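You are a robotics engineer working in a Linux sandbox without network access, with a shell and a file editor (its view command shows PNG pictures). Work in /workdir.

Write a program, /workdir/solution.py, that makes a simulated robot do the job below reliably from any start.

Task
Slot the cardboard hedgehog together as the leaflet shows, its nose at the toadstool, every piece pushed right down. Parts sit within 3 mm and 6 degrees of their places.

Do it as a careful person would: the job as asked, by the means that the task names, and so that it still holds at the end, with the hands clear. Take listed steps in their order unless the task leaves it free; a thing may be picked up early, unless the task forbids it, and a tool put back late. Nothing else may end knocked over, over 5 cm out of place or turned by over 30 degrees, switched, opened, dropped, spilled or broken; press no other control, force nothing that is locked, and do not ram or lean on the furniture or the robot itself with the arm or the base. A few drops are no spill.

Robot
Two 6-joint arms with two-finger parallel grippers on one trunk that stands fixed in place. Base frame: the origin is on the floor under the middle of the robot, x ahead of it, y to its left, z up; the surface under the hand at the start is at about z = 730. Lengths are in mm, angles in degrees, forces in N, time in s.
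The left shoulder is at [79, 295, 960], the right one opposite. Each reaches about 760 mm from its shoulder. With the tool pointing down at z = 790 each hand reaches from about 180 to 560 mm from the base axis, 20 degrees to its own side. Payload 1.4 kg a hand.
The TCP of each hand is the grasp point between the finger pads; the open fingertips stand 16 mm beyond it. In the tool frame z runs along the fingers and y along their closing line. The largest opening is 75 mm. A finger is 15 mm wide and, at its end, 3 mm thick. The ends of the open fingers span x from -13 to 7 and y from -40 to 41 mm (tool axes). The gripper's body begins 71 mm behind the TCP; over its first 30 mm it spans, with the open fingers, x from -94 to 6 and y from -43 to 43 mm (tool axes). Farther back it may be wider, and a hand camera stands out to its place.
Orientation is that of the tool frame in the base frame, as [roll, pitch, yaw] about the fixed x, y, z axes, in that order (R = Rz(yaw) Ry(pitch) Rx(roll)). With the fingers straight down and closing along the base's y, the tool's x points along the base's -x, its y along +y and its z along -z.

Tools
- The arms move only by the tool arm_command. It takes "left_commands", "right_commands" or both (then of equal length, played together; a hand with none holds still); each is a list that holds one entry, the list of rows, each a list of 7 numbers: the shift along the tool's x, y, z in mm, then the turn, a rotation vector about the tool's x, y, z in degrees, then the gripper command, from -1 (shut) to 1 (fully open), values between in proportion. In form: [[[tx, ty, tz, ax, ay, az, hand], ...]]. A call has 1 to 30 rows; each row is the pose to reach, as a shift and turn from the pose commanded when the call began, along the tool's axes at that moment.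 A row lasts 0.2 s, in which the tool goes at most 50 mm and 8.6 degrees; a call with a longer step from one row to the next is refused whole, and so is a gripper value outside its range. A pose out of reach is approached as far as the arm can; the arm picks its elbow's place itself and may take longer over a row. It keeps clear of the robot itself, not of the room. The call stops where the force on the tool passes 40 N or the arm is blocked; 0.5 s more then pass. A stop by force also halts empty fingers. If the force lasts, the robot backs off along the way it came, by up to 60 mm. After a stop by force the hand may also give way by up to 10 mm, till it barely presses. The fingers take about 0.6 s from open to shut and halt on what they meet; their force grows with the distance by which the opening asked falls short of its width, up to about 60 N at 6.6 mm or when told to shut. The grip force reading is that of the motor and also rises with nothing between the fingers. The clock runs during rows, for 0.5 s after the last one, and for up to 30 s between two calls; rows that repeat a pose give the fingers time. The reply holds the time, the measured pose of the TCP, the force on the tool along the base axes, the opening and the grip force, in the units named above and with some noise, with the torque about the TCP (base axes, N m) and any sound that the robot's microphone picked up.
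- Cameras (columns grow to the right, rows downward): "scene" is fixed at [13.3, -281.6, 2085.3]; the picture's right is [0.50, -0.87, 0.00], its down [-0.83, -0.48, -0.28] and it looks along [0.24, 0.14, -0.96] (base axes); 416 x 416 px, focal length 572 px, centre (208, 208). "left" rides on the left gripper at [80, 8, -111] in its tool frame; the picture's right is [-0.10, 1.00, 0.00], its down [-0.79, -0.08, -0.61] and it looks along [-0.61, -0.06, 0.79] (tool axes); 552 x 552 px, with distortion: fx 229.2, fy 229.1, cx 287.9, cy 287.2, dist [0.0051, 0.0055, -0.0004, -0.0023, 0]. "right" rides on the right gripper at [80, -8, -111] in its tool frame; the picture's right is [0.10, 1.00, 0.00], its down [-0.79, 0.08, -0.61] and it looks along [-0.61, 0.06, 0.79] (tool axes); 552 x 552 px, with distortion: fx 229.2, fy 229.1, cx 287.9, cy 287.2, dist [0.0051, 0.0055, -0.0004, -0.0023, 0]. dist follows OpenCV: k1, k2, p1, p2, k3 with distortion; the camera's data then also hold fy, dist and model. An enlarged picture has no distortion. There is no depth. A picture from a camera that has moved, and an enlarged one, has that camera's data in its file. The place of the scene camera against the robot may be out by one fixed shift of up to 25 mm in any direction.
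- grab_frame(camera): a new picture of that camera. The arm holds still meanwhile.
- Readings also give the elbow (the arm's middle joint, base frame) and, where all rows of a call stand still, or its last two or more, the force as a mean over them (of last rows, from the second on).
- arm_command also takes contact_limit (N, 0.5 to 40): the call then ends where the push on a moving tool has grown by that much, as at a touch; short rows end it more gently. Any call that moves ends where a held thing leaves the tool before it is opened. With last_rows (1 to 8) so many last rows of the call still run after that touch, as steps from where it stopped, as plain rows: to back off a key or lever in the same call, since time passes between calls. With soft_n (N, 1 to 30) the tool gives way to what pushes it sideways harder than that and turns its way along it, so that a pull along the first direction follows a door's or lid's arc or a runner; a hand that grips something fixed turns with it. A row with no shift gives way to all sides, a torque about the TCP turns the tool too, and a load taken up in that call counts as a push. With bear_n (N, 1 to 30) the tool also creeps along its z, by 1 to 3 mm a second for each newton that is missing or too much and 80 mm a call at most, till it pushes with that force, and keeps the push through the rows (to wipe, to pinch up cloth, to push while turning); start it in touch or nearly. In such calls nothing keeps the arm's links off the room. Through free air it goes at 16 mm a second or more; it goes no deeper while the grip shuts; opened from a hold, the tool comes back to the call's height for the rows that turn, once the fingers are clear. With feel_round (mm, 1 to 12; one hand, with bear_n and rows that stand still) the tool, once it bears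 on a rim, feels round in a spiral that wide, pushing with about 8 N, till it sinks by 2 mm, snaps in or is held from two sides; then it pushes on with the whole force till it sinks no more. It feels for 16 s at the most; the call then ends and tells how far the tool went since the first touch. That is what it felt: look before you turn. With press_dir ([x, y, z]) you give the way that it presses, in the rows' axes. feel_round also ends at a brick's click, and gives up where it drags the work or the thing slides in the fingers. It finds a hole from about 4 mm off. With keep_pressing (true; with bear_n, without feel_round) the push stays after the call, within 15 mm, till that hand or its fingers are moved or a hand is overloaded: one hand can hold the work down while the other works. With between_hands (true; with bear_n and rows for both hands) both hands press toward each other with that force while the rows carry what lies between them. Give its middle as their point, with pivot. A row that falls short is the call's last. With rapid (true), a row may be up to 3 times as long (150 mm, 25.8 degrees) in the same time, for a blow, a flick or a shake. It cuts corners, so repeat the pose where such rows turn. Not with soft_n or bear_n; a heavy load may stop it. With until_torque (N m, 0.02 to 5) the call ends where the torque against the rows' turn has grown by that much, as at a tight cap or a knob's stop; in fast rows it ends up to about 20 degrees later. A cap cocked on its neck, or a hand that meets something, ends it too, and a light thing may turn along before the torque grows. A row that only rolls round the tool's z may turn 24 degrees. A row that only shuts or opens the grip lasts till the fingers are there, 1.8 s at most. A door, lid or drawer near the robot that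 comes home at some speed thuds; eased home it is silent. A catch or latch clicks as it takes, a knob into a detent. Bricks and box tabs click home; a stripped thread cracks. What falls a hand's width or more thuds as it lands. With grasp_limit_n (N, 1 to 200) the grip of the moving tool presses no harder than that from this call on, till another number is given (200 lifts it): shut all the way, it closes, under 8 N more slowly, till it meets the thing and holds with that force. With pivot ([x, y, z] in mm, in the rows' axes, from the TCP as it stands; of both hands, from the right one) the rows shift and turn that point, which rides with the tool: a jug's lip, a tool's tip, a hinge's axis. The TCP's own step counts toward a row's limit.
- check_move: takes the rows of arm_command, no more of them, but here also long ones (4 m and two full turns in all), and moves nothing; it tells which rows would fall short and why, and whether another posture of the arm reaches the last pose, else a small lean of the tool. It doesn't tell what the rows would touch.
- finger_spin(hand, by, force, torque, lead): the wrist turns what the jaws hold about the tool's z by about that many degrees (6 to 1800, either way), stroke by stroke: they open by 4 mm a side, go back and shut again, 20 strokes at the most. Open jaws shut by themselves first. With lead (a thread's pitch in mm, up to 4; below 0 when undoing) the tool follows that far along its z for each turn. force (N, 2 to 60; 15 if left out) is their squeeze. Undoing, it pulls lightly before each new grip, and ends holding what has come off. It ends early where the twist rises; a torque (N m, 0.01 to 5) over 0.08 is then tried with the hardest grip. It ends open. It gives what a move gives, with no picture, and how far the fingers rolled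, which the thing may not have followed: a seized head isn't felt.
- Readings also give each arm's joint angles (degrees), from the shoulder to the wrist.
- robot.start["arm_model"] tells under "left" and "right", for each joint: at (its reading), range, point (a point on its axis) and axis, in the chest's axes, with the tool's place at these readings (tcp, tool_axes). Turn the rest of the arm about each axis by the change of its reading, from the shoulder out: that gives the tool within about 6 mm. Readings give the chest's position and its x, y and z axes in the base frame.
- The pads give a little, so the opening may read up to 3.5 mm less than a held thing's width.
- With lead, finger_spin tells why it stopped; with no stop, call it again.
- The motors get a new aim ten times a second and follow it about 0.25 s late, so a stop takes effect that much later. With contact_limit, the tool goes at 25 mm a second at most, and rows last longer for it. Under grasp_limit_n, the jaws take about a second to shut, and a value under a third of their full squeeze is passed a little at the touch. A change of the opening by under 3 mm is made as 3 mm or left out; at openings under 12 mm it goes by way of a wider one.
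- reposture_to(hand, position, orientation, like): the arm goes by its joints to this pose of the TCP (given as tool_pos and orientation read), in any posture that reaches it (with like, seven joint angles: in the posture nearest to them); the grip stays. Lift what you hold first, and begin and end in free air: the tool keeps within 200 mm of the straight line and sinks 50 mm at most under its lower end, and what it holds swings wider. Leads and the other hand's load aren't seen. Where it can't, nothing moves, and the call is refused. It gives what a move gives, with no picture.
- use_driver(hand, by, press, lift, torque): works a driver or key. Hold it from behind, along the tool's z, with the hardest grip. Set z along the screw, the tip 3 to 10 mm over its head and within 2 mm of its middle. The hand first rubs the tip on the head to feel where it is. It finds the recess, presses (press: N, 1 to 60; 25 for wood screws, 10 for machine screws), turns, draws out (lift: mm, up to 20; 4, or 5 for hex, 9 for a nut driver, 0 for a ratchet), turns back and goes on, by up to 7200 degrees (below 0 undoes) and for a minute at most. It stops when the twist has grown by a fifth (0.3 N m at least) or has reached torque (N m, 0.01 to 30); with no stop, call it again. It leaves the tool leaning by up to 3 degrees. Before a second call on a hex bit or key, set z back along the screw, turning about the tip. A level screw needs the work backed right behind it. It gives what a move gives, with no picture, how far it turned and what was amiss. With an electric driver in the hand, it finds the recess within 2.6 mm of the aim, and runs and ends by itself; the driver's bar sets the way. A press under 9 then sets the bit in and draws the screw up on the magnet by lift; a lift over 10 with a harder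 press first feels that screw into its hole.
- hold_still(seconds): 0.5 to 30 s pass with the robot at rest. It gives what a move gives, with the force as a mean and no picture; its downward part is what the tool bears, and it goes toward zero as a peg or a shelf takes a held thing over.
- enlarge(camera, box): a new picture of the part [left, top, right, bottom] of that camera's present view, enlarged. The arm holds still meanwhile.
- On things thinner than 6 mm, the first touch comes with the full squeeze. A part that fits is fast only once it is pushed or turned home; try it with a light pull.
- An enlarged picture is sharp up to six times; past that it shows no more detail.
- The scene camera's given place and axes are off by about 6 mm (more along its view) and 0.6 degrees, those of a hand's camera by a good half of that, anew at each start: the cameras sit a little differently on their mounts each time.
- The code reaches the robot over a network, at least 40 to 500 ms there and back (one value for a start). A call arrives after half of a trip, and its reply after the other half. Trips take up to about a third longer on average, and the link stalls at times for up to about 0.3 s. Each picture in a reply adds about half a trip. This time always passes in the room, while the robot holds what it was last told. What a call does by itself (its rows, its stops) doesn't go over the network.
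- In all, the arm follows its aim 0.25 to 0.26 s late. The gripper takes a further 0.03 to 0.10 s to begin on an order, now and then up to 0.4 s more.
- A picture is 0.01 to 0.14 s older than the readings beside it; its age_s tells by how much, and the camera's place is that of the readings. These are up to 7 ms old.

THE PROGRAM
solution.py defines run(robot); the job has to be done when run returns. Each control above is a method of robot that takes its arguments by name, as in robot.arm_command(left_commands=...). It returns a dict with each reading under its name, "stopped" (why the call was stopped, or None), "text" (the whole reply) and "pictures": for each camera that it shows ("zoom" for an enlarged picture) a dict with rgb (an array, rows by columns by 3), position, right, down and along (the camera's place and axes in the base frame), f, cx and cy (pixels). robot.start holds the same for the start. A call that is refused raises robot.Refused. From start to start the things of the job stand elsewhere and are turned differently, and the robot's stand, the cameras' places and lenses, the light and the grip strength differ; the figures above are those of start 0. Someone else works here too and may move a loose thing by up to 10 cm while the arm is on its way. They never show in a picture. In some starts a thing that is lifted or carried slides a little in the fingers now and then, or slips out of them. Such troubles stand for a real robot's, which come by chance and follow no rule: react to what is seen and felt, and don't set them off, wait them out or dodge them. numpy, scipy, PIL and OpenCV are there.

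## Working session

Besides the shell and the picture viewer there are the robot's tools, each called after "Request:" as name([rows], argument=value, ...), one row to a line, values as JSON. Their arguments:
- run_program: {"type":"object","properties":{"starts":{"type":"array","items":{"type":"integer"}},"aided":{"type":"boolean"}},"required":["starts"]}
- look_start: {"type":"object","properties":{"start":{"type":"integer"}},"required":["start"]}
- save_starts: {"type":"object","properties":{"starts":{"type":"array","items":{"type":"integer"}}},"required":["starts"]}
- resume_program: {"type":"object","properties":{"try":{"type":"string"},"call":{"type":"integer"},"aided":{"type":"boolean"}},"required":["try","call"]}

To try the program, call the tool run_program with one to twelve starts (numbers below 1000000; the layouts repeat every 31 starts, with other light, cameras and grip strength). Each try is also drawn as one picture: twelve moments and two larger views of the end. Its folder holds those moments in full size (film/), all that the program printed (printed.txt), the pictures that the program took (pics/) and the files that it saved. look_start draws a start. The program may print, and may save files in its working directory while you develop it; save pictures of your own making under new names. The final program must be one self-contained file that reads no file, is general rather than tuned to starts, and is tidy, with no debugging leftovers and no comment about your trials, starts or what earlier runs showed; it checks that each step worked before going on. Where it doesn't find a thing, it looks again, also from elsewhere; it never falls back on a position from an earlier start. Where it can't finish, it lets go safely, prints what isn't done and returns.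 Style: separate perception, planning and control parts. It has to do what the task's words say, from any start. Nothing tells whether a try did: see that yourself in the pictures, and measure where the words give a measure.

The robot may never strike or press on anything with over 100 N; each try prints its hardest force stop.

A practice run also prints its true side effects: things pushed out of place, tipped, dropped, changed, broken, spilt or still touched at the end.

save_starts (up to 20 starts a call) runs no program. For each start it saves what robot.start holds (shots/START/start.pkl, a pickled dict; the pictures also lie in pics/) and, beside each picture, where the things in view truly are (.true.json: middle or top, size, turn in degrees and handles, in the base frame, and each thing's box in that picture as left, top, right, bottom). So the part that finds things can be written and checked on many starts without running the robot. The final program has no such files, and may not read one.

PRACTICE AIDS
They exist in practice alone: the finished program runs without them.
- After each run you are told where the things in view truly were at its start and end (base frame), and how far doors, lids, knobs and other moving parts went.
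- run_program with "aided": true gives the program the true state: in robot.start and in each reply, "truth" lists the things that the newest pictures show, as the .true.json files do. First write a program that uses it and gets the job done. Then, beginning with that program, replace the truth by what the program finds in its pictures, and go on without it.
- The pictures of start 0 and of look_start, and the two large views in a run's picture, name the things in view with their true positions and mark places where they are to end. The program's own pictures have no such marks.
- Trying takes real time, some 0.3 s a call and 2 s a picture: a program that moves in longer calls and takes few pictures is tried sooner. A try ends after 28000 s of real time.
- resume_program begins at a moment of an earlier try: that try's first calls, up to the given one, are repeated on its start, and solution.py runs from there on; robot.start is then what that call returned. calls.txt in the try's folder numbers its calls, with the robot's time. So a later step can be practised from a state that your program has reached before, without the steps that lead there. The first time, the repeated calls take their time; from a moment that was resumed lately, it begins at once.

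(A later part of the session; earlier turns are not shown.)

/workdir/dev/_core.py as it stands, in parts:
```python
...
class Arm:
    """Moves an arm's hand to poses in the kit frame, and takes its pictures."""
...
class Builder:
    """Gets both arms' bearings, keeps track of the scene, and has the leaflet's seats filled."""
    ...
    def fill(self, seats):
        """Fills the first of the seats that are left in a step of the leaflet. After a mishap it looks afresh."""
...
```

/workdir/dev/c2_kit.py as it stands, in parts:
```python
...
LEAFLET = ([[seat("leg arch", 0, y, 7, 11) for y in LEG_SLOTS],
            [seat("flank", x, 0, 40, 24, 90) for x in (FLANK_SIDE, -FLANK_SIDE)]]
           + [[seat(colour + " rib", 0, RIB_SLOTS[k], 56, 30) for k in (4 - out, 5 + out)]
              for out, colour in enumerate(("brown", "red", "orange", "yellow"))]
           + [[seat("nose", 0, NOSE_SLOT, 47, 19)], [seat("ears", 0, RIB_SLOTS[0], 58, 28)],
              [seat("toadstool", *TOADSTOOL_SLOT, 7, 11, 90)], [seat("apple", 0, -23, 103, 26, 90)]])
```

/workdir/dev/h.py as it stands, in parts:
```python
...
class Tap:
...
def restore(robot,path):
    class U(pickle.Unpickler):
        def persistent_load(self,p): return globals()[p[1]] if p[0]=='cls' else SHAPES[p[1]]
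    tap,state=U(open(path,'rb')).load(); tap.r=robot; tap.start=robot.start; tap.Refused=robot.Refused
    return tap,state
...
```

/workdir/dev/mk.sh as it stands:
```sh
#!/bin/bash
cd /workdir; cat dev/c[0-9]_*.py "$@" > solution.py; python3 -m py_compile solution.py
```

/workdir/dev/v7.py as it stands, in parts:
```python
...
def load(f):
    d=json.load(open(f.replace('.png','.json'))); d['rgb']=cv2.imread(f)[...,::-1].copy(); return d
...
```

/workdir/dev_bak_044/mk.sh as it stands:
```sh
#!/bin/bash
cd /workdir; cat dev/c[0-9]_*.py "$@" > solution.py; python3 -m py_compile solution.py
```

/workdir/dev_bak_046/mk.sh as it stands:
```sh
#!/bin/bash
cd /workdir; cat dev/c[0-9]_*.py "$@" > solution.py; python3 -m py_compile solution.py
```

```bash
cd /workdir; python3 - <<'EOF'
import glob,re,numpy as np
np.set_printoptions(suppress=True,linewidth=170)
R=[]
for f in glob.glob('runs/04[049]*/log.txt')+glob.glob('runs/039*/log.txt'):
    for l in open(f):
        m=re.match(r'     J (.) +(\d+) \[([^\]]*)\] \[([^\]]*)\] \[([^\]]*)\]',l)
        if m: R.append((f[5:20],int(m[2]),np.array(m[3].split(),float),np.array(m[4].split(),float),np.array(m[5].split(),float)))
J=np.array([r[2] for r in R]); L=np.array([r[3] for r in R]); F=np.array([r[4] for r in R])
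print(len(R),J.min(0),J.max(0)); print(np.percentile(J[:,2],[99,99.9]))
big=np.abs(L[:,:3]).max(1)>2
for r,b in zip(R,big):
    if b and r[1]==3 and '116872' not in r[0]: print(*r)
print(np.sort(J[~big,2])[-8:])
EOF
python3 -c "
import pickle,glob
s=pickle.load(open(glob.glob('/workdir/shots/*/start.pkl')[0],'rb')); print(s['arm_model']['left']['range'])"
cat > /tmp/t.py <<'EOF'

_play=Arm.play
class T(Tap):
    def __getattr__(s,name):
        g=Tap.__getattr__(s,name)
        def h(**k):
            r=g(**k)
            if name=='arm_command': print(r['text'][:420].replace('\n',' | '))
            return r
        return h
def run(robot):
    tap,b=restore(robot,'/workdir/runs/049_start116872/ck_s1.pkl'); tap.__class__=T
    def stop(*a): raise SystemExit
    Builder.measure=stop
    try: b.fill([s for s in LEAFLET[3]])
    except SystemExit: pass
EOF
cat /tmp/t.py > dev/t7.py; dev/mk.sh dev/h.py dev/t7.py
```

```text
15226 [ -40.4  -39.    19.8  -54.2   30.8 -113. ] [ 78.4  77.6 163.1  87.2 140.  101.9]
[148.3   158.555]
049_start340209 3 [ 1.3 33.7 93.7 43.8 97.2 -3.2] [ 0.2  2.2  0.7 -1.7 -0.1  0.2] [1. 1. 9.]
049_start340209 3 [ 1.3 33.7 93.6 43.9 97.2 -3.2] [-0.   2.4  1.  -2.  -0.5  0.2] [-2.  1.  8.]
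049_start340209 3 [ 1.4 33.7 93.7 43.7 97.2 -3.1] [-0.2  2.7  1.1 -2.1 -0.6  0.1] [-1.  0.  9.]
049_start340209 3 [ 1.3 33.5 94.  43.3 97.1 -3.4] [-0.3  3.1  1.1 -1.9 -0.5  0. ] [ 0.  2. 12.]
049_start340209 3 [ 1.2 33.7 93.8 43.5 97.1 -3.3] [-0.3  3.1  1.4 -2.3 -0.5  0.3] [-2.  1. 11.]
049_start340209 3 [ 1.2 33.6 93.9 43.4 97.1 -3.3] [-0.3  3.3  1.4 -2.3 -0.5  0.3] [-1.  0. 12.]
049_start340209 3 [ 1.3 33.6 93.9 43.3 97.2 -3.2] [-0.4  3.5  1.5 -2.4 -0.6  0.2] [-2.  1. 13.]
049_start340209 3 [ 1.3 33.8 93.7 43.4 97.2 -3.2] [-0.4  3.5  1.8 -2.7 -0.6  0. ] [-2.  1. 13.]
049_start340209 3 [ 1.3 33.8 93.7 43.4 97.2 -3.3] [-0.4  3.6  2.  -2.8 -0.7 -0. ] [-1.  2. 14.]
049_start340209 3 [ 1.2 33.7 93.9 43.1 97.2 -3.3] [-0.4  3.8  1.9 -2.6 -0.7  0.1] [-1.  1. 14.]
049_start340209 3 [ 1.1 33.7 93.8 43.2 97.1 -3.3] [-0.3  3.8  2.  -2.7 -0.6  0.3] [-2.  1. 13.]
049_start340209 3 [ 1.1 33.5 94.2 42.7 97.2 -3.3] [-0.2  4.   1.7 -2.3 -0.6  0.3] [-1.  1. 15.]
049_start340209 3 [ 1.1 33.4 94.3 42.5 97.1 -3.3] [-0.3  4.1  1.6 -2.  -0.7  0.3] [-3.  0. 14.]
049_start340209 3 [ 1.1 33.6 94.  42.7 97.2 -3.2] [-0.3  3.9  1.7 -2.2 -0.7  0.2] [-1.  2. 14.]
049_start340209 3 [ 1.1 33.7 93.8 42.8 97.2 -3.2] [-0.3  3.8  1.9 -2.4 -0.7  0.1] [-2.  2. 14.]
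049_start340209 3 [ 1.2 33.4 94.3 42.3 97.1 -3.4] [-0.3  4.5  1.8 -2.5 -0.8  0.1] [-1.  2. 17.]
040_start239178 3 [38.2 68.7 24.8 74.6 96.7 38.7] [ 0.1  0.3 -3.   5.1 -0.1 -0.1] [-10.   7.  -4.]
049_start71132/ 3 [40.8 74.6 26.5 83.1 94.5 43.6] [ 0.4  1.8 -4.2  2.8  0.2  0.5] [ 2. -0. -1.]
040_start359552 3 [42.2 74.4 25.4 81.2 96.7 41.6] [ 0.3  1.6 -3.7  5.   0.3  0.2] [-1.  2. -1.]
044_start637808 3 [16.4 38.7 48.6 78.5 90.6  2.4] [ 0.2  1.4 -2.4  1.3  0.1 -0.2] [-0.  0.  0.]
044_start275734 3 [44.8 61.8 32.4 75.7 94.5 47.7] [ 0.1  0.8 -2.5  1.2  0.   0. ] [ 2. -2.  1.]
049_start582283 3 [ 26.3  43.6  91.   52.8 107.5  19. ] [ 0.2  2.2  0.1 -1.4 -0.6 -0.4] [-2. -2.  5.]
049_start582283 3 [ 18.8  48.5  68.9  53.4 100.5  18.6] [ 0.2  2.5  0.4 -1.3 -0.2  0.6] [-2. -0.  6.]
049_start582283 3 [ 18.8  48.6  68.7  53.3 100.4  18.9] [ 0.1  2.5  1.  -1.6 -0.5  0.5] [-1. -1.  7.]
049_start582283 3 [ 18.7  48.3  69.3  52.5 100.4  18.8] [ 0.1  3.1  0.6 -1.  -0.5  0.6] [-2. -1.  8.]
049_start582283 3 [ 18.8  49.   68.   53.5 100.4  19.2] [ 0.   2.7  1.4 -2.  -0.6  0.3] [-0.  0.  9.]
049_start582283 3 [ 18.8  48.6  68.8  52.5 100.4  18.7] [-0.1  3.3  1.  -1.2 -0.6  0.4] [-0. -0.  9.]
049_start582283 3 [ 18.8  48.5  68.9  52.3 100.4  18.9] [-0.2  3.5  0.9 -0.9 -0.6  0.5] [-1.  0. 10.]
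049_start582283 3 [ 18.7  48.6  68.9  52.2 100.3  18.9] [-0.   3.6  1.  -0.7 -0.6  0.6] [-1. -0. 10.]
049_start582283 3 [ 18.8  48.7  68.7  52.3 100.4  19.1] [ 0.2  3.6  1.2 -0.5 -0.6  0.5] [ 2.  0. 11.]
049_start582283 3 [ 18.8  48.5  69.1  52.  100.4  19.2] [ 0.1  3.9  1.  -0.1 -0.7  0.3] [-1.  0. 10.]
049_start582283 3 [ 18.8  48.5  69.1  51.9 100.4  18.9] [-0.1  3.9  1.   0.1 -0.7  0.3] [ 1.  0. 10.]
049_start582283 3 [ 18.8  48.5  69.1  51.9 100.3  19.1] [-0.1  3.9  1.1  0.3 -0.7  0.3] [-2. -0. 10.]
049_start582283 3 [ 18.8  48.4  69.2  51.8 100.3  18.8] [-0.1  3.9  1.   0.5 -0.7  0.4] [ 0.  1. 10.]
049_start582283 3 [ 18.8  48.8  68.5  52.4 100.2  19.1] [-0.2  3.6  1.6  0.1 -0.6  0.3] [ 0.  1. 11.]
049_start582283 3 [ 18.7  48.4  69.2  51.8 100.1  18.9] [-0.2  4.   1.1  0.4 -0.5  0.3] [-0.  0. 10.]
049_start582283 3 [ 18.7  48.4  69.2  51.8 100.   19.1] [-0.1  4.   1.   0.8 -0.1  0.4] [ 0.  1. 10.]
049_start582283 3 [ 19.   48.3  69.5  51.6 100.5  19. ] [ 0.   4.3  1.1  0.3 -0.3  0.3] [ 0.  0. 12.]
049_start582283 3 [ 18.8  48.6  69.   51.8 100.3  19.1] [ 0.   4.   1.1  0.7 -0.3  0.2] [-2. -0. 10.]
049_start582283 3 [ 18.7  48.5  69.2  51.7 100.2  18.6] [-0.1  4.1  1.2  0.9 -0.4  0.3] [ 1.  1. 12.]
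049_start582283 3 [ 18.8  48.5  69.1  51.8 100.3  19.1] [-0.1  4.1  1.3  0.8 -0.4  0.3] [ 1.  2. 11.]
049_start582283 3 [ 18.8  48.7  68.9  52.2 100.3  19.1] [-0.3  3.8  1.5  0.7 -0.3  0.2] [-0.  0. 11.]
049_start582283 3 [ 18.8  48.5  69.1  52.  100.2  19. ] [-0.3  3.9  1.3  0.9 -0.   0. ] [ 1.  1. 11.]
049_start582283 3 [ 18.8  48.6  69.   52.2 100.3  19. ] [-0.4  3.8  1.4  0.7  0.   0.1] [-0.  1. 11.]
049_start582283 3 [ 18.8  48.4  69.2  52.  100.3  19. ] [-0.3  3.9  1.3  0.9  0.1  0.2] [ 1.  2. 10.]
049_start582283 3 [ 18.9  48.6  69.   52.2 100.3  19.2] [-0.4  3.8  1.4  0.7  0.1  0.1] [-1.  1. 10.]
049_start582283 3 [ 18.9  48.8  68.6  52.6 100.4  19.1] [-0.5  3.6  1.9  0.2  0.1 -0.2] [-1.  0. 10.]
049_start582283 3 [ 18.9  48.6  69.   52.3 100.3  18.8] [-0.5  3.8  1.6  0.2  0.   0.1] [-2.  1. 11.]
049_start582283 3 [ 18.9  48.4  69.4  51.9 100.3  18.9] [-0.5  4.   1.2  0.6  0.2  0.4] [ 0.  0. 11.]
049_start582283 3 [ 18.9  48.5  69.1  52.2 100.4  19. ] [-0.5  3.9  1.2  0.6  0.1  0.3] [ 1.  2. 11.]
049_start582283 3 [ 18.9  48.5  69.2  52.2 100.3  19.3] [-0.5  3.9  1.2  0.6  0.2  0. ] [ 1.  2. 10.]
049_start582283 3 [ 18.9  48.5  69.1  52.3 100.4  19. ] [-0.5  3.9  1.3  0.5  0.2 -0.1] [-1.  2. 10.]
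049_start582283 3 [ 18.9  48.9  68.4  52.9 100.4  19. ] [-0.5  3.5  2.  -0.2  0.2 -0.1] [-1.  0. 10.]
049_start582283 3 [ 18.9  48.8  68.7  52.5 100.3  19. ] [-0.5  3.9  2.1 -0.8  0.2  0. ] [-1.  2. 12.]
040_start916035 3 [50.  75.3 24.8 80.5 97.3 48.6] [ 0.3  1.7 -3.   5.6  0.4  0.1] [-4.  5. -1.]
049_start789646 3 [42.9 75.2 24.7 81.3 97.  42.1] [ 0.2  1.5 -2.9  4.8  0.1  0.1] [-2.  2. -1.]
039_start485028 3 [41.4 74.9 24.2 85.  97.  44.5] [ 0.2  1.3 -2.2  1.1  0.1  0. ] [-2.  2.  0.]
[161.6 161.9 162.3 162.4 162.8 162.9 163.  163.1]
[[-148.0, 173.0], [-88.0, 118.0], [0.0, 0.0], [2.0, 175.0], [-88.0, 88.0], [2.0, 178.0], [-118.0, 118.0]]
```

Request:
resume_program(try="049_start116872", call=305)

```text
start 116872: the program ran to its end; ended at 507 s after 5 calls; force stops 0; side effects: none; picture: runs/050_start116872/film.png
truly, at the start (base frame, mm): leg arch middle [550.0, 210.0, 778.0], turned -90.0 degrees; leg arch middle [550.0, -410.0, 778.0], turned -90.0 degrees; hedgehog flank middle [400.0, -93.0, 773.0], turned -90.0 degrees; hedgehog flank middle [345.0, -93.0, 773.0], turned -90.0 degrees; yellow spiny rib middle [550.0, 120.0, 777.0], turned -90.0 degrees; orange spiny rib middle [550.0, 75.0, 781.0], turned -90.0 degrees; red spiny rib middle [385.0, 165.0, 785.0], turned -90.0 degrees; brown spiny rib middle [385.0, 75.0, 788.0], turned -90.0 degrees; brown spiny rib middle [385.0, -365.0, 788.0], turned -90.0 degrees; red spiny rib middle [385.0, -275.0, 785.0], turned -90.0 degrees; orange spiny rib middle [550.0, -320.0, 781.0], turned -90.0 degrees; yellow spiny rib middle [385.0, -320.0, 777.0], turned -90.0 degrees; ear piece middle [550.0, 165.0, 775.0], turned -90.0 degrees; nose piece middle [550.0, -275.0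, 767.0], turned -90.0 degrees; card apple middle [385.0, -410.0, 783.0], turned 0.0 degrees; card toadstool middle [385.0, 210.0, 776.0], turned 0.0 degrees
truly, at the end (base frame, mm): leg arch middle [524.0, -54.0, 785.0], turned -90.0 degrees; leg arch middle [524.0, -169.0, 785.0], turned -90.0 degrees; hedgehog flank middle [513.0, -93.0, 813.0], turned -90.0 degrees; hedgehog flank middle [535.0, -93.0, 813.0], turned -90.0 degrees; yellow spiny rib middle [550.0, 120.0, 777.0], turned -90.0 degrees; orange spiny rib middle [550.0, 75.0, 781.0], turned -90.0 degrees; red spiny rib middle [409.0, 141.0, 785.0], turned -90.0 degrees; brown spiny rib middle [524.0, -112.0, 844.0], turned -90.0 degrees; brown spiny rib middle [524.0, -135.0, 844.0], turned -90.0 degrees; red spiny rib middle [385.0, -275.0, 785.0], turned -90.0 degrees; orange spiny rib middle [550.0, -320.0, 781.0], turned -90.0 degrees; yellow spiny rib middle [385.0, -320.0, 777.0], turned -90.0 degrees; ear piece middle [550.0, 165.0, 775.0], turned -90.0 degrees; nose piece middle [550.0, -275.0, 767.0], turned -90.0 degrees; card apple middle [385.0, -410.0, 783.0], turned 0.0 degrees; card toadstool middle [385.0, 210.0, 776.0], turned 0.0 degrees
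t: 501.4 | left_tool_pos: [324.2, 424.2, 975.0] | left_orientation: [-179.8, 15.2, -154.9] | left_wrist_force: [0.1, 0.7, -0.3] | left_moment: [0.02, -0.02, 0.02] | left_opening: 75.0 | left_grasp_force: 0.2 | left_joint angles: [-25.3, -0.1, 0.0, 105.1, 59.9, 89.8, -0.2] | left_elbow: [78.0, 307.9, 1224.0] | right_tool_pos: [446.7, -221.8, 1033.5] | right_orientation: [174.8, 41.5, -125.1] | right_wrist_force: [-1.6, -0.6, -1.4] | right_mo
t: 505.6 | left_tool_pos: [323.8, 155.7, 849.4] | left_orientation: [-170.2, 48.1, -168.7] | left_wrist_force: [0.0, 0.1, -0.1] | left_moment: [0.03, 0.03, -0.01] | left_opening: 22.2 | left_grasp_force: 0.1 | left_joint angles: [38.8, -7.9, 0.0, 155.7, -10.2, 117.0, 35.1] | left_elbow: [47.0, 309.9, 1222.1] | left hand out of reach, approached as far as the arm can: row 16 (row 16: the arm would meet the robot's body; short by 9.0 mm
t: 506.9 | left_tool_pos: [323.7, 155.7, 849.3] | left_orientation: [-170.2, 48.1, -168.7] | left_wrist_force: [0.4, 0.3, 0.2] | left_mean force: [0.65, -0.12, 0.03] | left_moment: [0.03, 0.02, -0.04] | left_opening: 22.2 | left_grasp_force: 0.2 | left_joint angles: [38.8, -7.9, 0.0, 155.7, -10.2, 117.0, 35.1] | left_elbow: [47.0, 309.9, 1222.1] | right_tool_pos: [446.8, -221.7, 1033.6] | right_orientation: [174.8, 41.5, -125.0] | right_wri
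```

```bash
cd /workdir && cp final_v3.py solution.py && wc -l solution.py && python3 -c "import ast;ast.parse(open('solution.py').read())" && ls && ls dev && wc -l dev/c*.py
```

```text
1739 solution.py
__pycache__
a.png
dev
dev_bak_027
dev_bak_031
dev_bak_033
dev_bak_035
dev_bak_036
dev_bak_039
dev_bak_044
dev_bak_046
drops.png
dry1.txt
dry2.txt
dry3.txt
final_v1.py
final_v2.py
final_v3.py
pics
runs
shots
solution.py
start0
G.pkl
_core.py
an.py
b2.py
b3.py
ba.py
ba1.py
bad.py
bad2.py
base0.py
bl.py
bl2.py
c1_geom.py
c2_kit.py
c3_see.py
c4_plan.py
c5_arm.py
c6_build.py
c7_run.py
camlib.py
cases
catch.py
ck.py
cs.py
d1.py
d2.py
d3.py
d3h.py
d4.py
d5.py
d6.py
d7.py
drops.py
dry.py
dry2.py
dry3.py
dry4.py
dry5.py
drysum.py
e40.py
e41.py
e42.py
e43.py
e44.py
e45.py
e46.py
e47.py
e48.py
e49.py
e50.py
e51.py
e52.py
e53.py
ed.py
ev.pkl
ev.py
evv.py
f1.py
f2.py
f3.py
f4.py
f5.py
f6.py
f7.py
faces.py
fitm.py
g1.py
g2.py
gaps.py
h.py
hand.py
hand2.py
hand3.py
hv.py
id1.py
id2.py
kin.py
mk.sh
mkcases.py
mont.py
old_arm.py
p5.py
p6.py
pics.py
pl.py
pl2.py
pl3.py
pl4.py
r42.py
r43.py
r44.py
r6.sh
reach.py
res.sh
s1.py
s1.txt
s2.py
s2.txt
show.py
sits.py
sl.py
st.py
stray.pkl
stray.py
stray0123.pkl
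stray4567.pkl
strip.py
t1.py
t2.py
t3.py
t4.py
t5.py
t6.py
t7.py
t_shapes.py
util.py
v1.py
v2.py
v3.py
v4.py
v5.py
v6.py
v7.py
v8.py
w1.py
   156 dev/c1_geom.py
   180 dev/c2_kit.py
   555 dev/c3_see.py
   341 dev/c4_plan.py
   223 dev/c5_arm.py
   552 dev/c6_build.py
    17 dev/c7_run.py
    24 dev/camlib.py
    24 dev/catch.py
    16 dev/ck.py
    17 dev/cs.py
  2105 total
```

```bash
cd /workdir && cat dev/c1_geom.py dev/c2_kit.py
```

```text
"""Slots the cardboard hedgehog together on its plinth, in the order of the leaflet.

The hand cameras find their own poses from the mat's grid and the plinth's edges, which also calibrates
the arms, and they find the pieces by their outlines. For each piece one arm carries while the other
watches: the piece is measured in the fingers, lined up, lowered into its slots, and checked once it is free.

Lengths are in mm, angles in degrees, forces in N. Poses are 4x4 matrices in the kit frame: its
origin lies on the mat under the middle of the plinth, y points to the nose and z up.
"""
from collections import namedtuple
from contextlib import suppress
from itertools import permutations, product

import cv2
import numpy as np
from scipy.ndimage import gaussian_filter1d
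from scipy.optimize import linear_sum_assignment
from scipy.spatial.transform import Rotation

# ======================================================================================
# Geometry
# ======================================================================================


def turn(vector):
    """The rotation matrix of a rotation vector."""
    return cv2.Rodrigues(np.radians(np.asarray(vector, float)))[0]


def turn_of(matrix):
    """The rotation vector of a rotation matrix, or of each in a stack."""
    return Rotation.from_matrix(matrix.reshape(-1, 3, 3)).as_rotvec(degrees=True).reshape(matrix.shape[:-1])


def pose(position=(0, 0, 0), rotation=(0, 0, 0)):
    """A pose from a position and a rotation vector or matrix."""
    rotation = np.asarray(rotation, float)
    result = np.eye(4)
    result[:3, :3] = turn(rotation) if rotation.ndim == 1 else rotation
    result[:3, 3] = position
    return result


def squared_up(matrix):
    """The rotation nearest to a matrix of rounded numbers."""
    u, _, v = np.linalg.svd(np.asarray(matrix, float))
    return u @ v


def inverse(a):
    return pose(-a[:3, :3].T @ a[:3, 3], a[:3, :3].T)


def carry(a, points):
    """Points taken from a pose's frame to the outer one; a stack of poses gives a stack of point sets."""
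    shift = a[:3, 3] if a.ndim == 2 else a[..., None, :3, 3]
    return np.asarray(points, float) @ np.swapaxes(a[..., :3, :3], -1, -2) + shift


def nudged(a, step):
    """The pose shifted and turned about its own origin, along the outer frame's axes."""
    return pose(a[:3, 3] + step[:3], turn(step[3:]) @ a[:3, :3])


def raised(a, height):
    return pose((0, 0, height)) @ a


def gap(a, b):
    """The step with which nudged() takes a to b; either may be a stack of poses."""
    rotation = b[..., :3, :3] @ np.swapaxes(a[..., :3, :3], -1, -2)
    return np.concatenate([b[..., :3, 3] - a[..., :3, 3], turn_of(rotation)], -1)


def between(a, b, share):
    return nudged(a, gap(a, b) * share)


def same_spot(a, b):
    return np.linalg.norm(a[:3, 3] - b[:3, 3]) < 20


def samples(a, b, spacing, margin):
    """Points along the line from a to b, and its direction at each."""
    a, b = np.asarray(a, float), np.asarray(b, float)
    length = np.linalg.norm(b - a)
    margin = min(margin, 0.35 * length)
    count = max(1, round((length - 2 * margin) / spacing))
    along = margin + (np.arange(count) + 0.5) / count * (length - 2 * margin)
    direction = (b - a) / length
    return a + along[:, None] * direction, np.tile(direction, (count, 1))


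def joined(parts):
    return tuple(np.concatenate(column) for column in zip(*parts))


def loop_samples(corners, spacing, margin):
    return joined([samples(a, b, spacing, margin) for a, b in zip(corners, np.roll(corners, -1, 0))])


def rectangle(x, y, half_x, half_y, z):
    return np.array([[x - half_x, y - half_y, z], [x + half_x, y - half_y, z],
                     [x + half_x, y + half_y, z], [x - half_x, y + half_y, z]], float)


class Chain:
    """The kinematics of one arm in the base frame. Joint angles and poses may come in stacks."""

    def __init__(self, start, side):
        model = start["arm_model"][side]
        self.used = [i for i, axis in enumerate(model["axis"]) if np.linalg.norm(axis) > 0.5]
        chest = pose(start["chest position"], squared_up(np.transpose(start["chest axes"])))
        self.home = np.array(model["at"])[self.used]
        self.limits = np.array(model["range"])[self.used]
        self.tool = chest @ pose(model["tcp"], squared_up(np.transpose(model["tool_axes"])))
        self.points = carry(chest, np.array(model["point"])[self.used])
        axes = np.array(model["axis"])[self.used] @ chest[:3, :3].T
        self.axes = axes / np.linalg.norm(axes, axis=1)[:, None]
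        self.twists = np.zeros((6, 4, 4))
        for twist, axis, point in zip(self.twists, self.axes, self.points):
            twist[:3, :3], twist[:3, 3] = np.cross(np.eye(3), axis), np.cross(point, axis)

    def links(self, joints):
        """The tool's pose, and each joint's axis and a point on it."""
        angles = np.radians(joints - self.home)[..., None, None]
        motions = np.eye(4) + np.sin(angles) * self.twists + (1 - np.cos(angles)) * (self.twists @ self.twists)
        for k in range(1, 6):
            motions[..., k, :, :] = motions[..., k - 1, :, :] @ motions[..., k, :, :]
        axes = (motions[..., :3, :3] @ self.axes[..., None])[..., 0]
        points = (motions[..., :3, :3] @ self.points[..., None])[..., 0] + motions[..., :3, 3]
        return motions[..., 5, :, :] @ self.tool, axes, points

    def forward(self, joints):
        """The tool's pose, and how it moves for a degree of each joint."""
        tool, axes, points = self.links(joints)
        shifts = np.radians(np.cross(axes, tool[..., None, :3, 3] - points))
        return tool, np.swapaxes(np.concatenate([shifts, axes], -1), -1, -2)

    def solve(self, goal, joints, limits):
        """The joint angles within limits that come nearest to a pose, and by how much they miss it."""
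        weight = np.array([1, 1, 1, 3, 3, 3.0])
        joints = np.broadcast_to(joints, goal.shape[:-2] + (6,))
        for _ in range(25):
            tool, jacobian = self.forward(joints)
            miss = gap(tool, goal) * weight
            if np.abs(miss).max() < 0.005:
                break
            jacobian = jacobian * weight[:, None]
            pull = (miss[..., None, :] @ jacobian)[..., 0, :]
            stuck = ((joints <= limits[:, 0]) & (pull < 0)) | ((joints >= limits[:, 1]) & (pull > 0))
            damping = np.eye(6) * (0.02 + 1e4 * stuck[..., None])
            step = np.linalg.solve(np.swapaxes(jacobian, -1, -2) @ jacobian + damping, pull[..., None])[..., 0]
            step *= 20 / np.maximum(np.abs(step).max(-1, keepdims=True), 20)
            joints = np.clip(joints + step, limits[:, 0], limits[:, 1])
        return joints, np.abs(miss).max(-1)
# ======================================================================================
# The kit: shapes of the pieces and where the leaflet puts them
# ======================================================================================

CARD = 5.0
PLINTH_TOP = 18.0
RIB_SLOTS = [80.5 - 23 * k for k in range(9)]
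LEG_SLOTS = [46.0, -69.0]
NOSE_SLOT = 124.0
FLANK_SIDE = 11.0
TOADSTOOL_SLOT = (-46.0, 112.0)
FINGER_FACE = 6.5
FINGER_OUTLINE = [(1.0, 12.3), (2.3, 12.3), (7.3, -14.5), (17.9, -40)]


class Slab:
    """A flat shape: an outline in its x-z plane, counter-clockwise, with a thickness along its y."""

    def __init__(self, outline, thickness=CARD):
        self.outline = np.array(outline, float)
        self.half = thickness / 2
        (left, bottom), (right, top) = self.outline.min(0), self.outline.max(0)
        self.low, self.high = np.array([left, -self.half, bottom]), np.array([right, self.half, top])
        self._corner = np.array([left, bottom]) - 15
        mask = np.zeros(np.ceil([2 * (top - bottom) + 60, 2 * (right - left) + 60]).astype(int), np.uint8)
        cv2.fillPoly(mask, [np.round((self.outline - self._corner) * 32).astype(np.int32)], 1, shift=4)
        outside, inside = (cv2.distanceTransform(part, cv2.DIST_L2, 5) for part in (1 - mask, mask))
        self._distance = (outside - inside) / 2

    def beside(self, points):
        """How far points lie outside the outline (negative inside), exact up to 15 mm."""
        return read_at(self._distance, (points[..., ::2] - self._corner) * 2)

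    def distance(self, points):
        return np.maximum(self.beside(points), np.abs(points[..., 1]) - self.half)

    def rim_points(self, spacing):
        """Points around the outline, in the middle plane."""
        corners = np.insert(self.outline, 1, 0, axis=1)
        return np.r_[corners, loop_samples(corners, spacing, 0)[0]]

    def face_points(self, spacing, margin):
        """A lattice of points in the middle plane, at least 'margin' inside the outline."""
        x, z = np.meshgrid(np.arange(self.low[0], self.high[0], spacing), np.arange(self.low[2], self.high[2], spacing))
        points = np.stack([x.ravel(), 0 * x.ravel(), z.ravel()], 1)
        return points[self.beside(points) < -margin]


def block(length, thickness, height):
    return Slab([(-length / 2, 0), (length / 2, 0), (length / 2, height), (-length / 2, height)], thickness)


def slot(x, mouth, end):
    """The corners of a slot with a flared mouth, for an outline that runs counter-clockwise."""
    way = np.sign(end - mouth)
    side = [(5.0, mouth), (2.8, mouth + 4.2 * way), (2.8, end)]
    return [(x - way * dx, z) for dx, z in side] + [(x + way * dx, z) for dx, z in side[::-1]]


def mirrored(half):
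    return list(half) + [(-x, z) for x, z in half[::-1] if x > 0]


def arc(x, z, radius, angles):
    return [(x + radius * np.cos(a), z + radius * np.sin(a)) for a in np.radians(angles)]


def rib(radius, notch=()):
    spines = [arc(0, 4, radius - 11 * (k % 2), [10 * k])[0] for k in range(9)]
    return Slab(mirrored(slot(FLANK_SIDE, 0, 16) + [(radius - 10, 0)] + spines + list(notch or [(0, radius - 7)])))


SHAPES = {
    "leg arch": Slab(mirrored([(10, 26), (16, 11), (20, 11), (20, 3.5), (22.2, 0), (37.8, 0), (40, 3.5), (40, 11),
                               (44, 11), (42, 33), (26, 57)] + slot(FLANK_SIDE, 57, 45))),
    "flank": Slab([(-104, 0)] + slot(LEG_SLOTS[1], 0, 12) + slot(LEG_SLOTS[0], 0, 12) + [(100, 0), (134, 16), (134, 26)]
                  + slot(NOSE_SLOT, 26, 18) + [(110, 26), (90, 46)] + [c for y in RIB_SLOTS for c in slot(y, 46, 32)]
                  + [(-111, 46), (-120, 36), (-120, 14)]),
    "brown rib": rib(74, notch=[(2.8, 69), (2.8, 57)]),
    "red rib": rib(66),
    "orange rib": rib(58),
    "yellow rib": rib(50),
    "nose": Slab(mirrored(slot(FLANK_SIDE, 0, 11) + [(20, 0), (22, 15), (17, 29), (7, 35)])),
    "ears": Slab(mirrored(slot(FLANK_SIDE, 0, 14) + [(24, 0), (28, 22)] + arc(21, 41, 10, np.linspace(-80, 188, 13)))),
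    "toadstool": Slab(mirrored([(4.4, 0), (7, 3.5), (7, 11), (9, 11), (6, 33)]
                               + arc(0, 33, 19, range(0, 76, 15)) + [(0, 52)])),
    "apple": Slab(mirrored(slot(11.5, 0, 10) + [(21, 0), (21, 6)]
                           + [(28 * x, 27 + 30 * z) for x, z in arc(0, 0, 1, range(-30, 76, 15))]
                           + [(2, 56), (2, 66)])),
}
COLOURS = {"leg arch": (119, 102, 73), "flank": (92, 84, 62), "brown rib": (66, 50, 35), "red rib": (96, 36, 29),
           "orange rib": (123, 71, 29), "yellow rib": (93, 75, 23), "nose": (40, 40, 37), "ears": (102, 65, 68),
           "toadstool": (100, 48, 41), "apple": (41, 66, 34)}
DRAB = ("leg arch", "flank", "brown rib", "nose")

PLINTH = block(130, 270, PLINTH_TOP)
PLINTH_COLOUR = (102, 172, 82)
PLINTH_EDGES = joined([loop_samples(rectangle(0, 0, 65, 135, PLINTH_TOP), 3.5, 10),
                       loop_samples(rectangle(*TOADSTOOL_SLOT, 2.8, 7.25, PLINTH_TOP)[::-1], 2.2, 1.3)]
                      + [loop_samples(rectangle(x, y, 10.25, 2.8, PLINTH_TOP)[::-1], 2.2, 1.3)
                         for x in (-30, 30) for y in LEG_SLOTS])
BACKDROP_COLOURS = [PLINTH_COLOUR, (60, 95, 85), (100, 100, 100)]
MAT = np.array([(-206, -336), (86, 336)])
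SEARCHED = np.array([(-240, -400), (300, 400)])
MESH = 20
GRID = joined([samples((x, y, 0.2), (x + dx, y + dy, 0.2), 5.5, 2) for x in range(-260, 141, MESH)
               for y in range(-400, 401, MESH) for dx, dy in ((MESH, 0), (0, MESH))])


def unblocked(eye, points, blockers, margin):
    """Which points the eye sees past the blockers, (slab, pose) pairs grown by a margin."""
    free = np.ones(len(points), bool)
    for slab, place in blockers:
        back = inverse(place)
        origin = carry(back, eye)
        rays = carry(back, points) - origin
        rays[np.abs(rays) < 1e-9] = 1e-9
        grown = np.array([margin, max(margin, 0.2 - slab.half), margin])
        a, b = (slab.low - grown - origin) / rays, (slab.high + grown - origin) / rays
        enter, leave = np.maximum(np.minimum(a, b).max(1), 0), np.minimum(np.maximum(a, b).min(1), 1)
        hit = np.flatnonzero((leave > enter) & free)
        if len(hit):
            shares = enter[hit, None] + (leave - enter)[hit, None] * np.linspace(0, 1, 16)
            free[hit] = slab.beside(origin + shares[..., None] * rays[hit, None]).min(1) > margin
    return free


def hand_parts(hand, opening):
    """The gripper as slabs: layers of the two wedge-shaped fingers, and the body."""
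    parts = [(slab, hand @ pose((0, sign * (opening / 2 + y), 0))) for slab, y in FINGER_LAYERS for sign in (1, -1)]
    return parts + [(HAND_BODY, hand)]


def finger_layer(inner, outer, tip):
    return Slab([(7, -72), (7, tip), (tip - 22, tip), (-62, -40), (-62, -72)], outer - inner), (inner + outer) / 2


FINGER_LAYERS = [finger_layer(0, 4, 16), finger_layer(4, 7.5, 4), finger_layer(7.5, 13, -13),
                 finger_layer(13, 21, -26), finger_layer(21, 33, -40)]
HAND_BODY = Slab([(8, -135), (8, -66), (-94, -66), (-94, -135)], 104)
HAND_CAMERA = Slab([(104, -150), (104, -94), (8, -94), (8, -150)], 64)
DECK = (block(344, 1000, 372), pose((0, 0, 500)))  # The robot's own deck, in the base frame.


def hand_points(opening):
    """Points all over the fingers, the gripper's body and the camera."""
    points = []
    for z in np.arange(16, -70, -4.0):
        outer = np.interp(-z, [-16, 9, 19, 31, 45, 70], [3, 7, 12, 18, 27, 36])
        for x in np.linspace(max(z - 22, -62), 7, 4 + int(16 - z) // 6):
            points += [(x, sign * (opening / 2 + y), z) for sign in (1, -1) for y in (0, outer)]
    for slab in (HAND_BODY, HAND_CAMERA):
        lattice = np.stack(np.meshgrid(*np.linspace(slab.low, slab.high, 8).T), -1).reshape(-1, 3)
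        points += list(lattice[((lattice == slab.low) | (lattice == slab.high)).any(1)])
    return np.array(points)


HOLDER_HEIGHT = 13.0
HOLDER_LENGTHS = {"leg arch": 80, "flank": 180, "nose": 37, "ears": 43, "toadstool": 20, "apple": 40}
HOLDERS = {name: block(HOLDER_LENGTHS.get(name, 60), 18, HOLDER_HEIGHT) for name in SHAPES}

Seat = namedtuple("Seat", "name pose depth final", defaults=[True])


def seat(name, x, y, z, depth, yaw=0):
    """A piece's place in the hedgehog, and how deep it has to be pushed down to get there."""
    return Seat(name, pose((x, y, z), (0, 0, yaw)), depth)


def overhang(place):
    """Which way along its own y a place on the flanks lies beyond the legs: 1, -1, or 0 if it is between them."""
    return round(place[1, 1]) * np.sign(place[1, 3] - np.clip(place[1, 3], *sorted(LEG_SLOTS)))


LEAFLET = ([[seat("leg arch", 0, y, 7, 11) for y in LEG_SLOTS],
            [seat("flank", x, 0, 40, 24, 90) for x in (FLANK_SIDE, -FLANK_SIDE)]]
           + [[seat(colour + " rib", 0, RIB_SLOTS[k], 56, 30) for k in (4 - out, 5 + out)]
              for out, colour in enumerate(("brown", "red", "orange", "yellow"))]
           + [[seat("nose", 0, NOSE_SLOT, 47, 19)], [seat("ears", 0, RIB_SLOTS[0], 58, 28)],
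              [seat("toadstool", *TOADSTOOL_SLOT, 7, 11, 90)], [seat("apple", 0, -23, 103, 26, 90)]])
```

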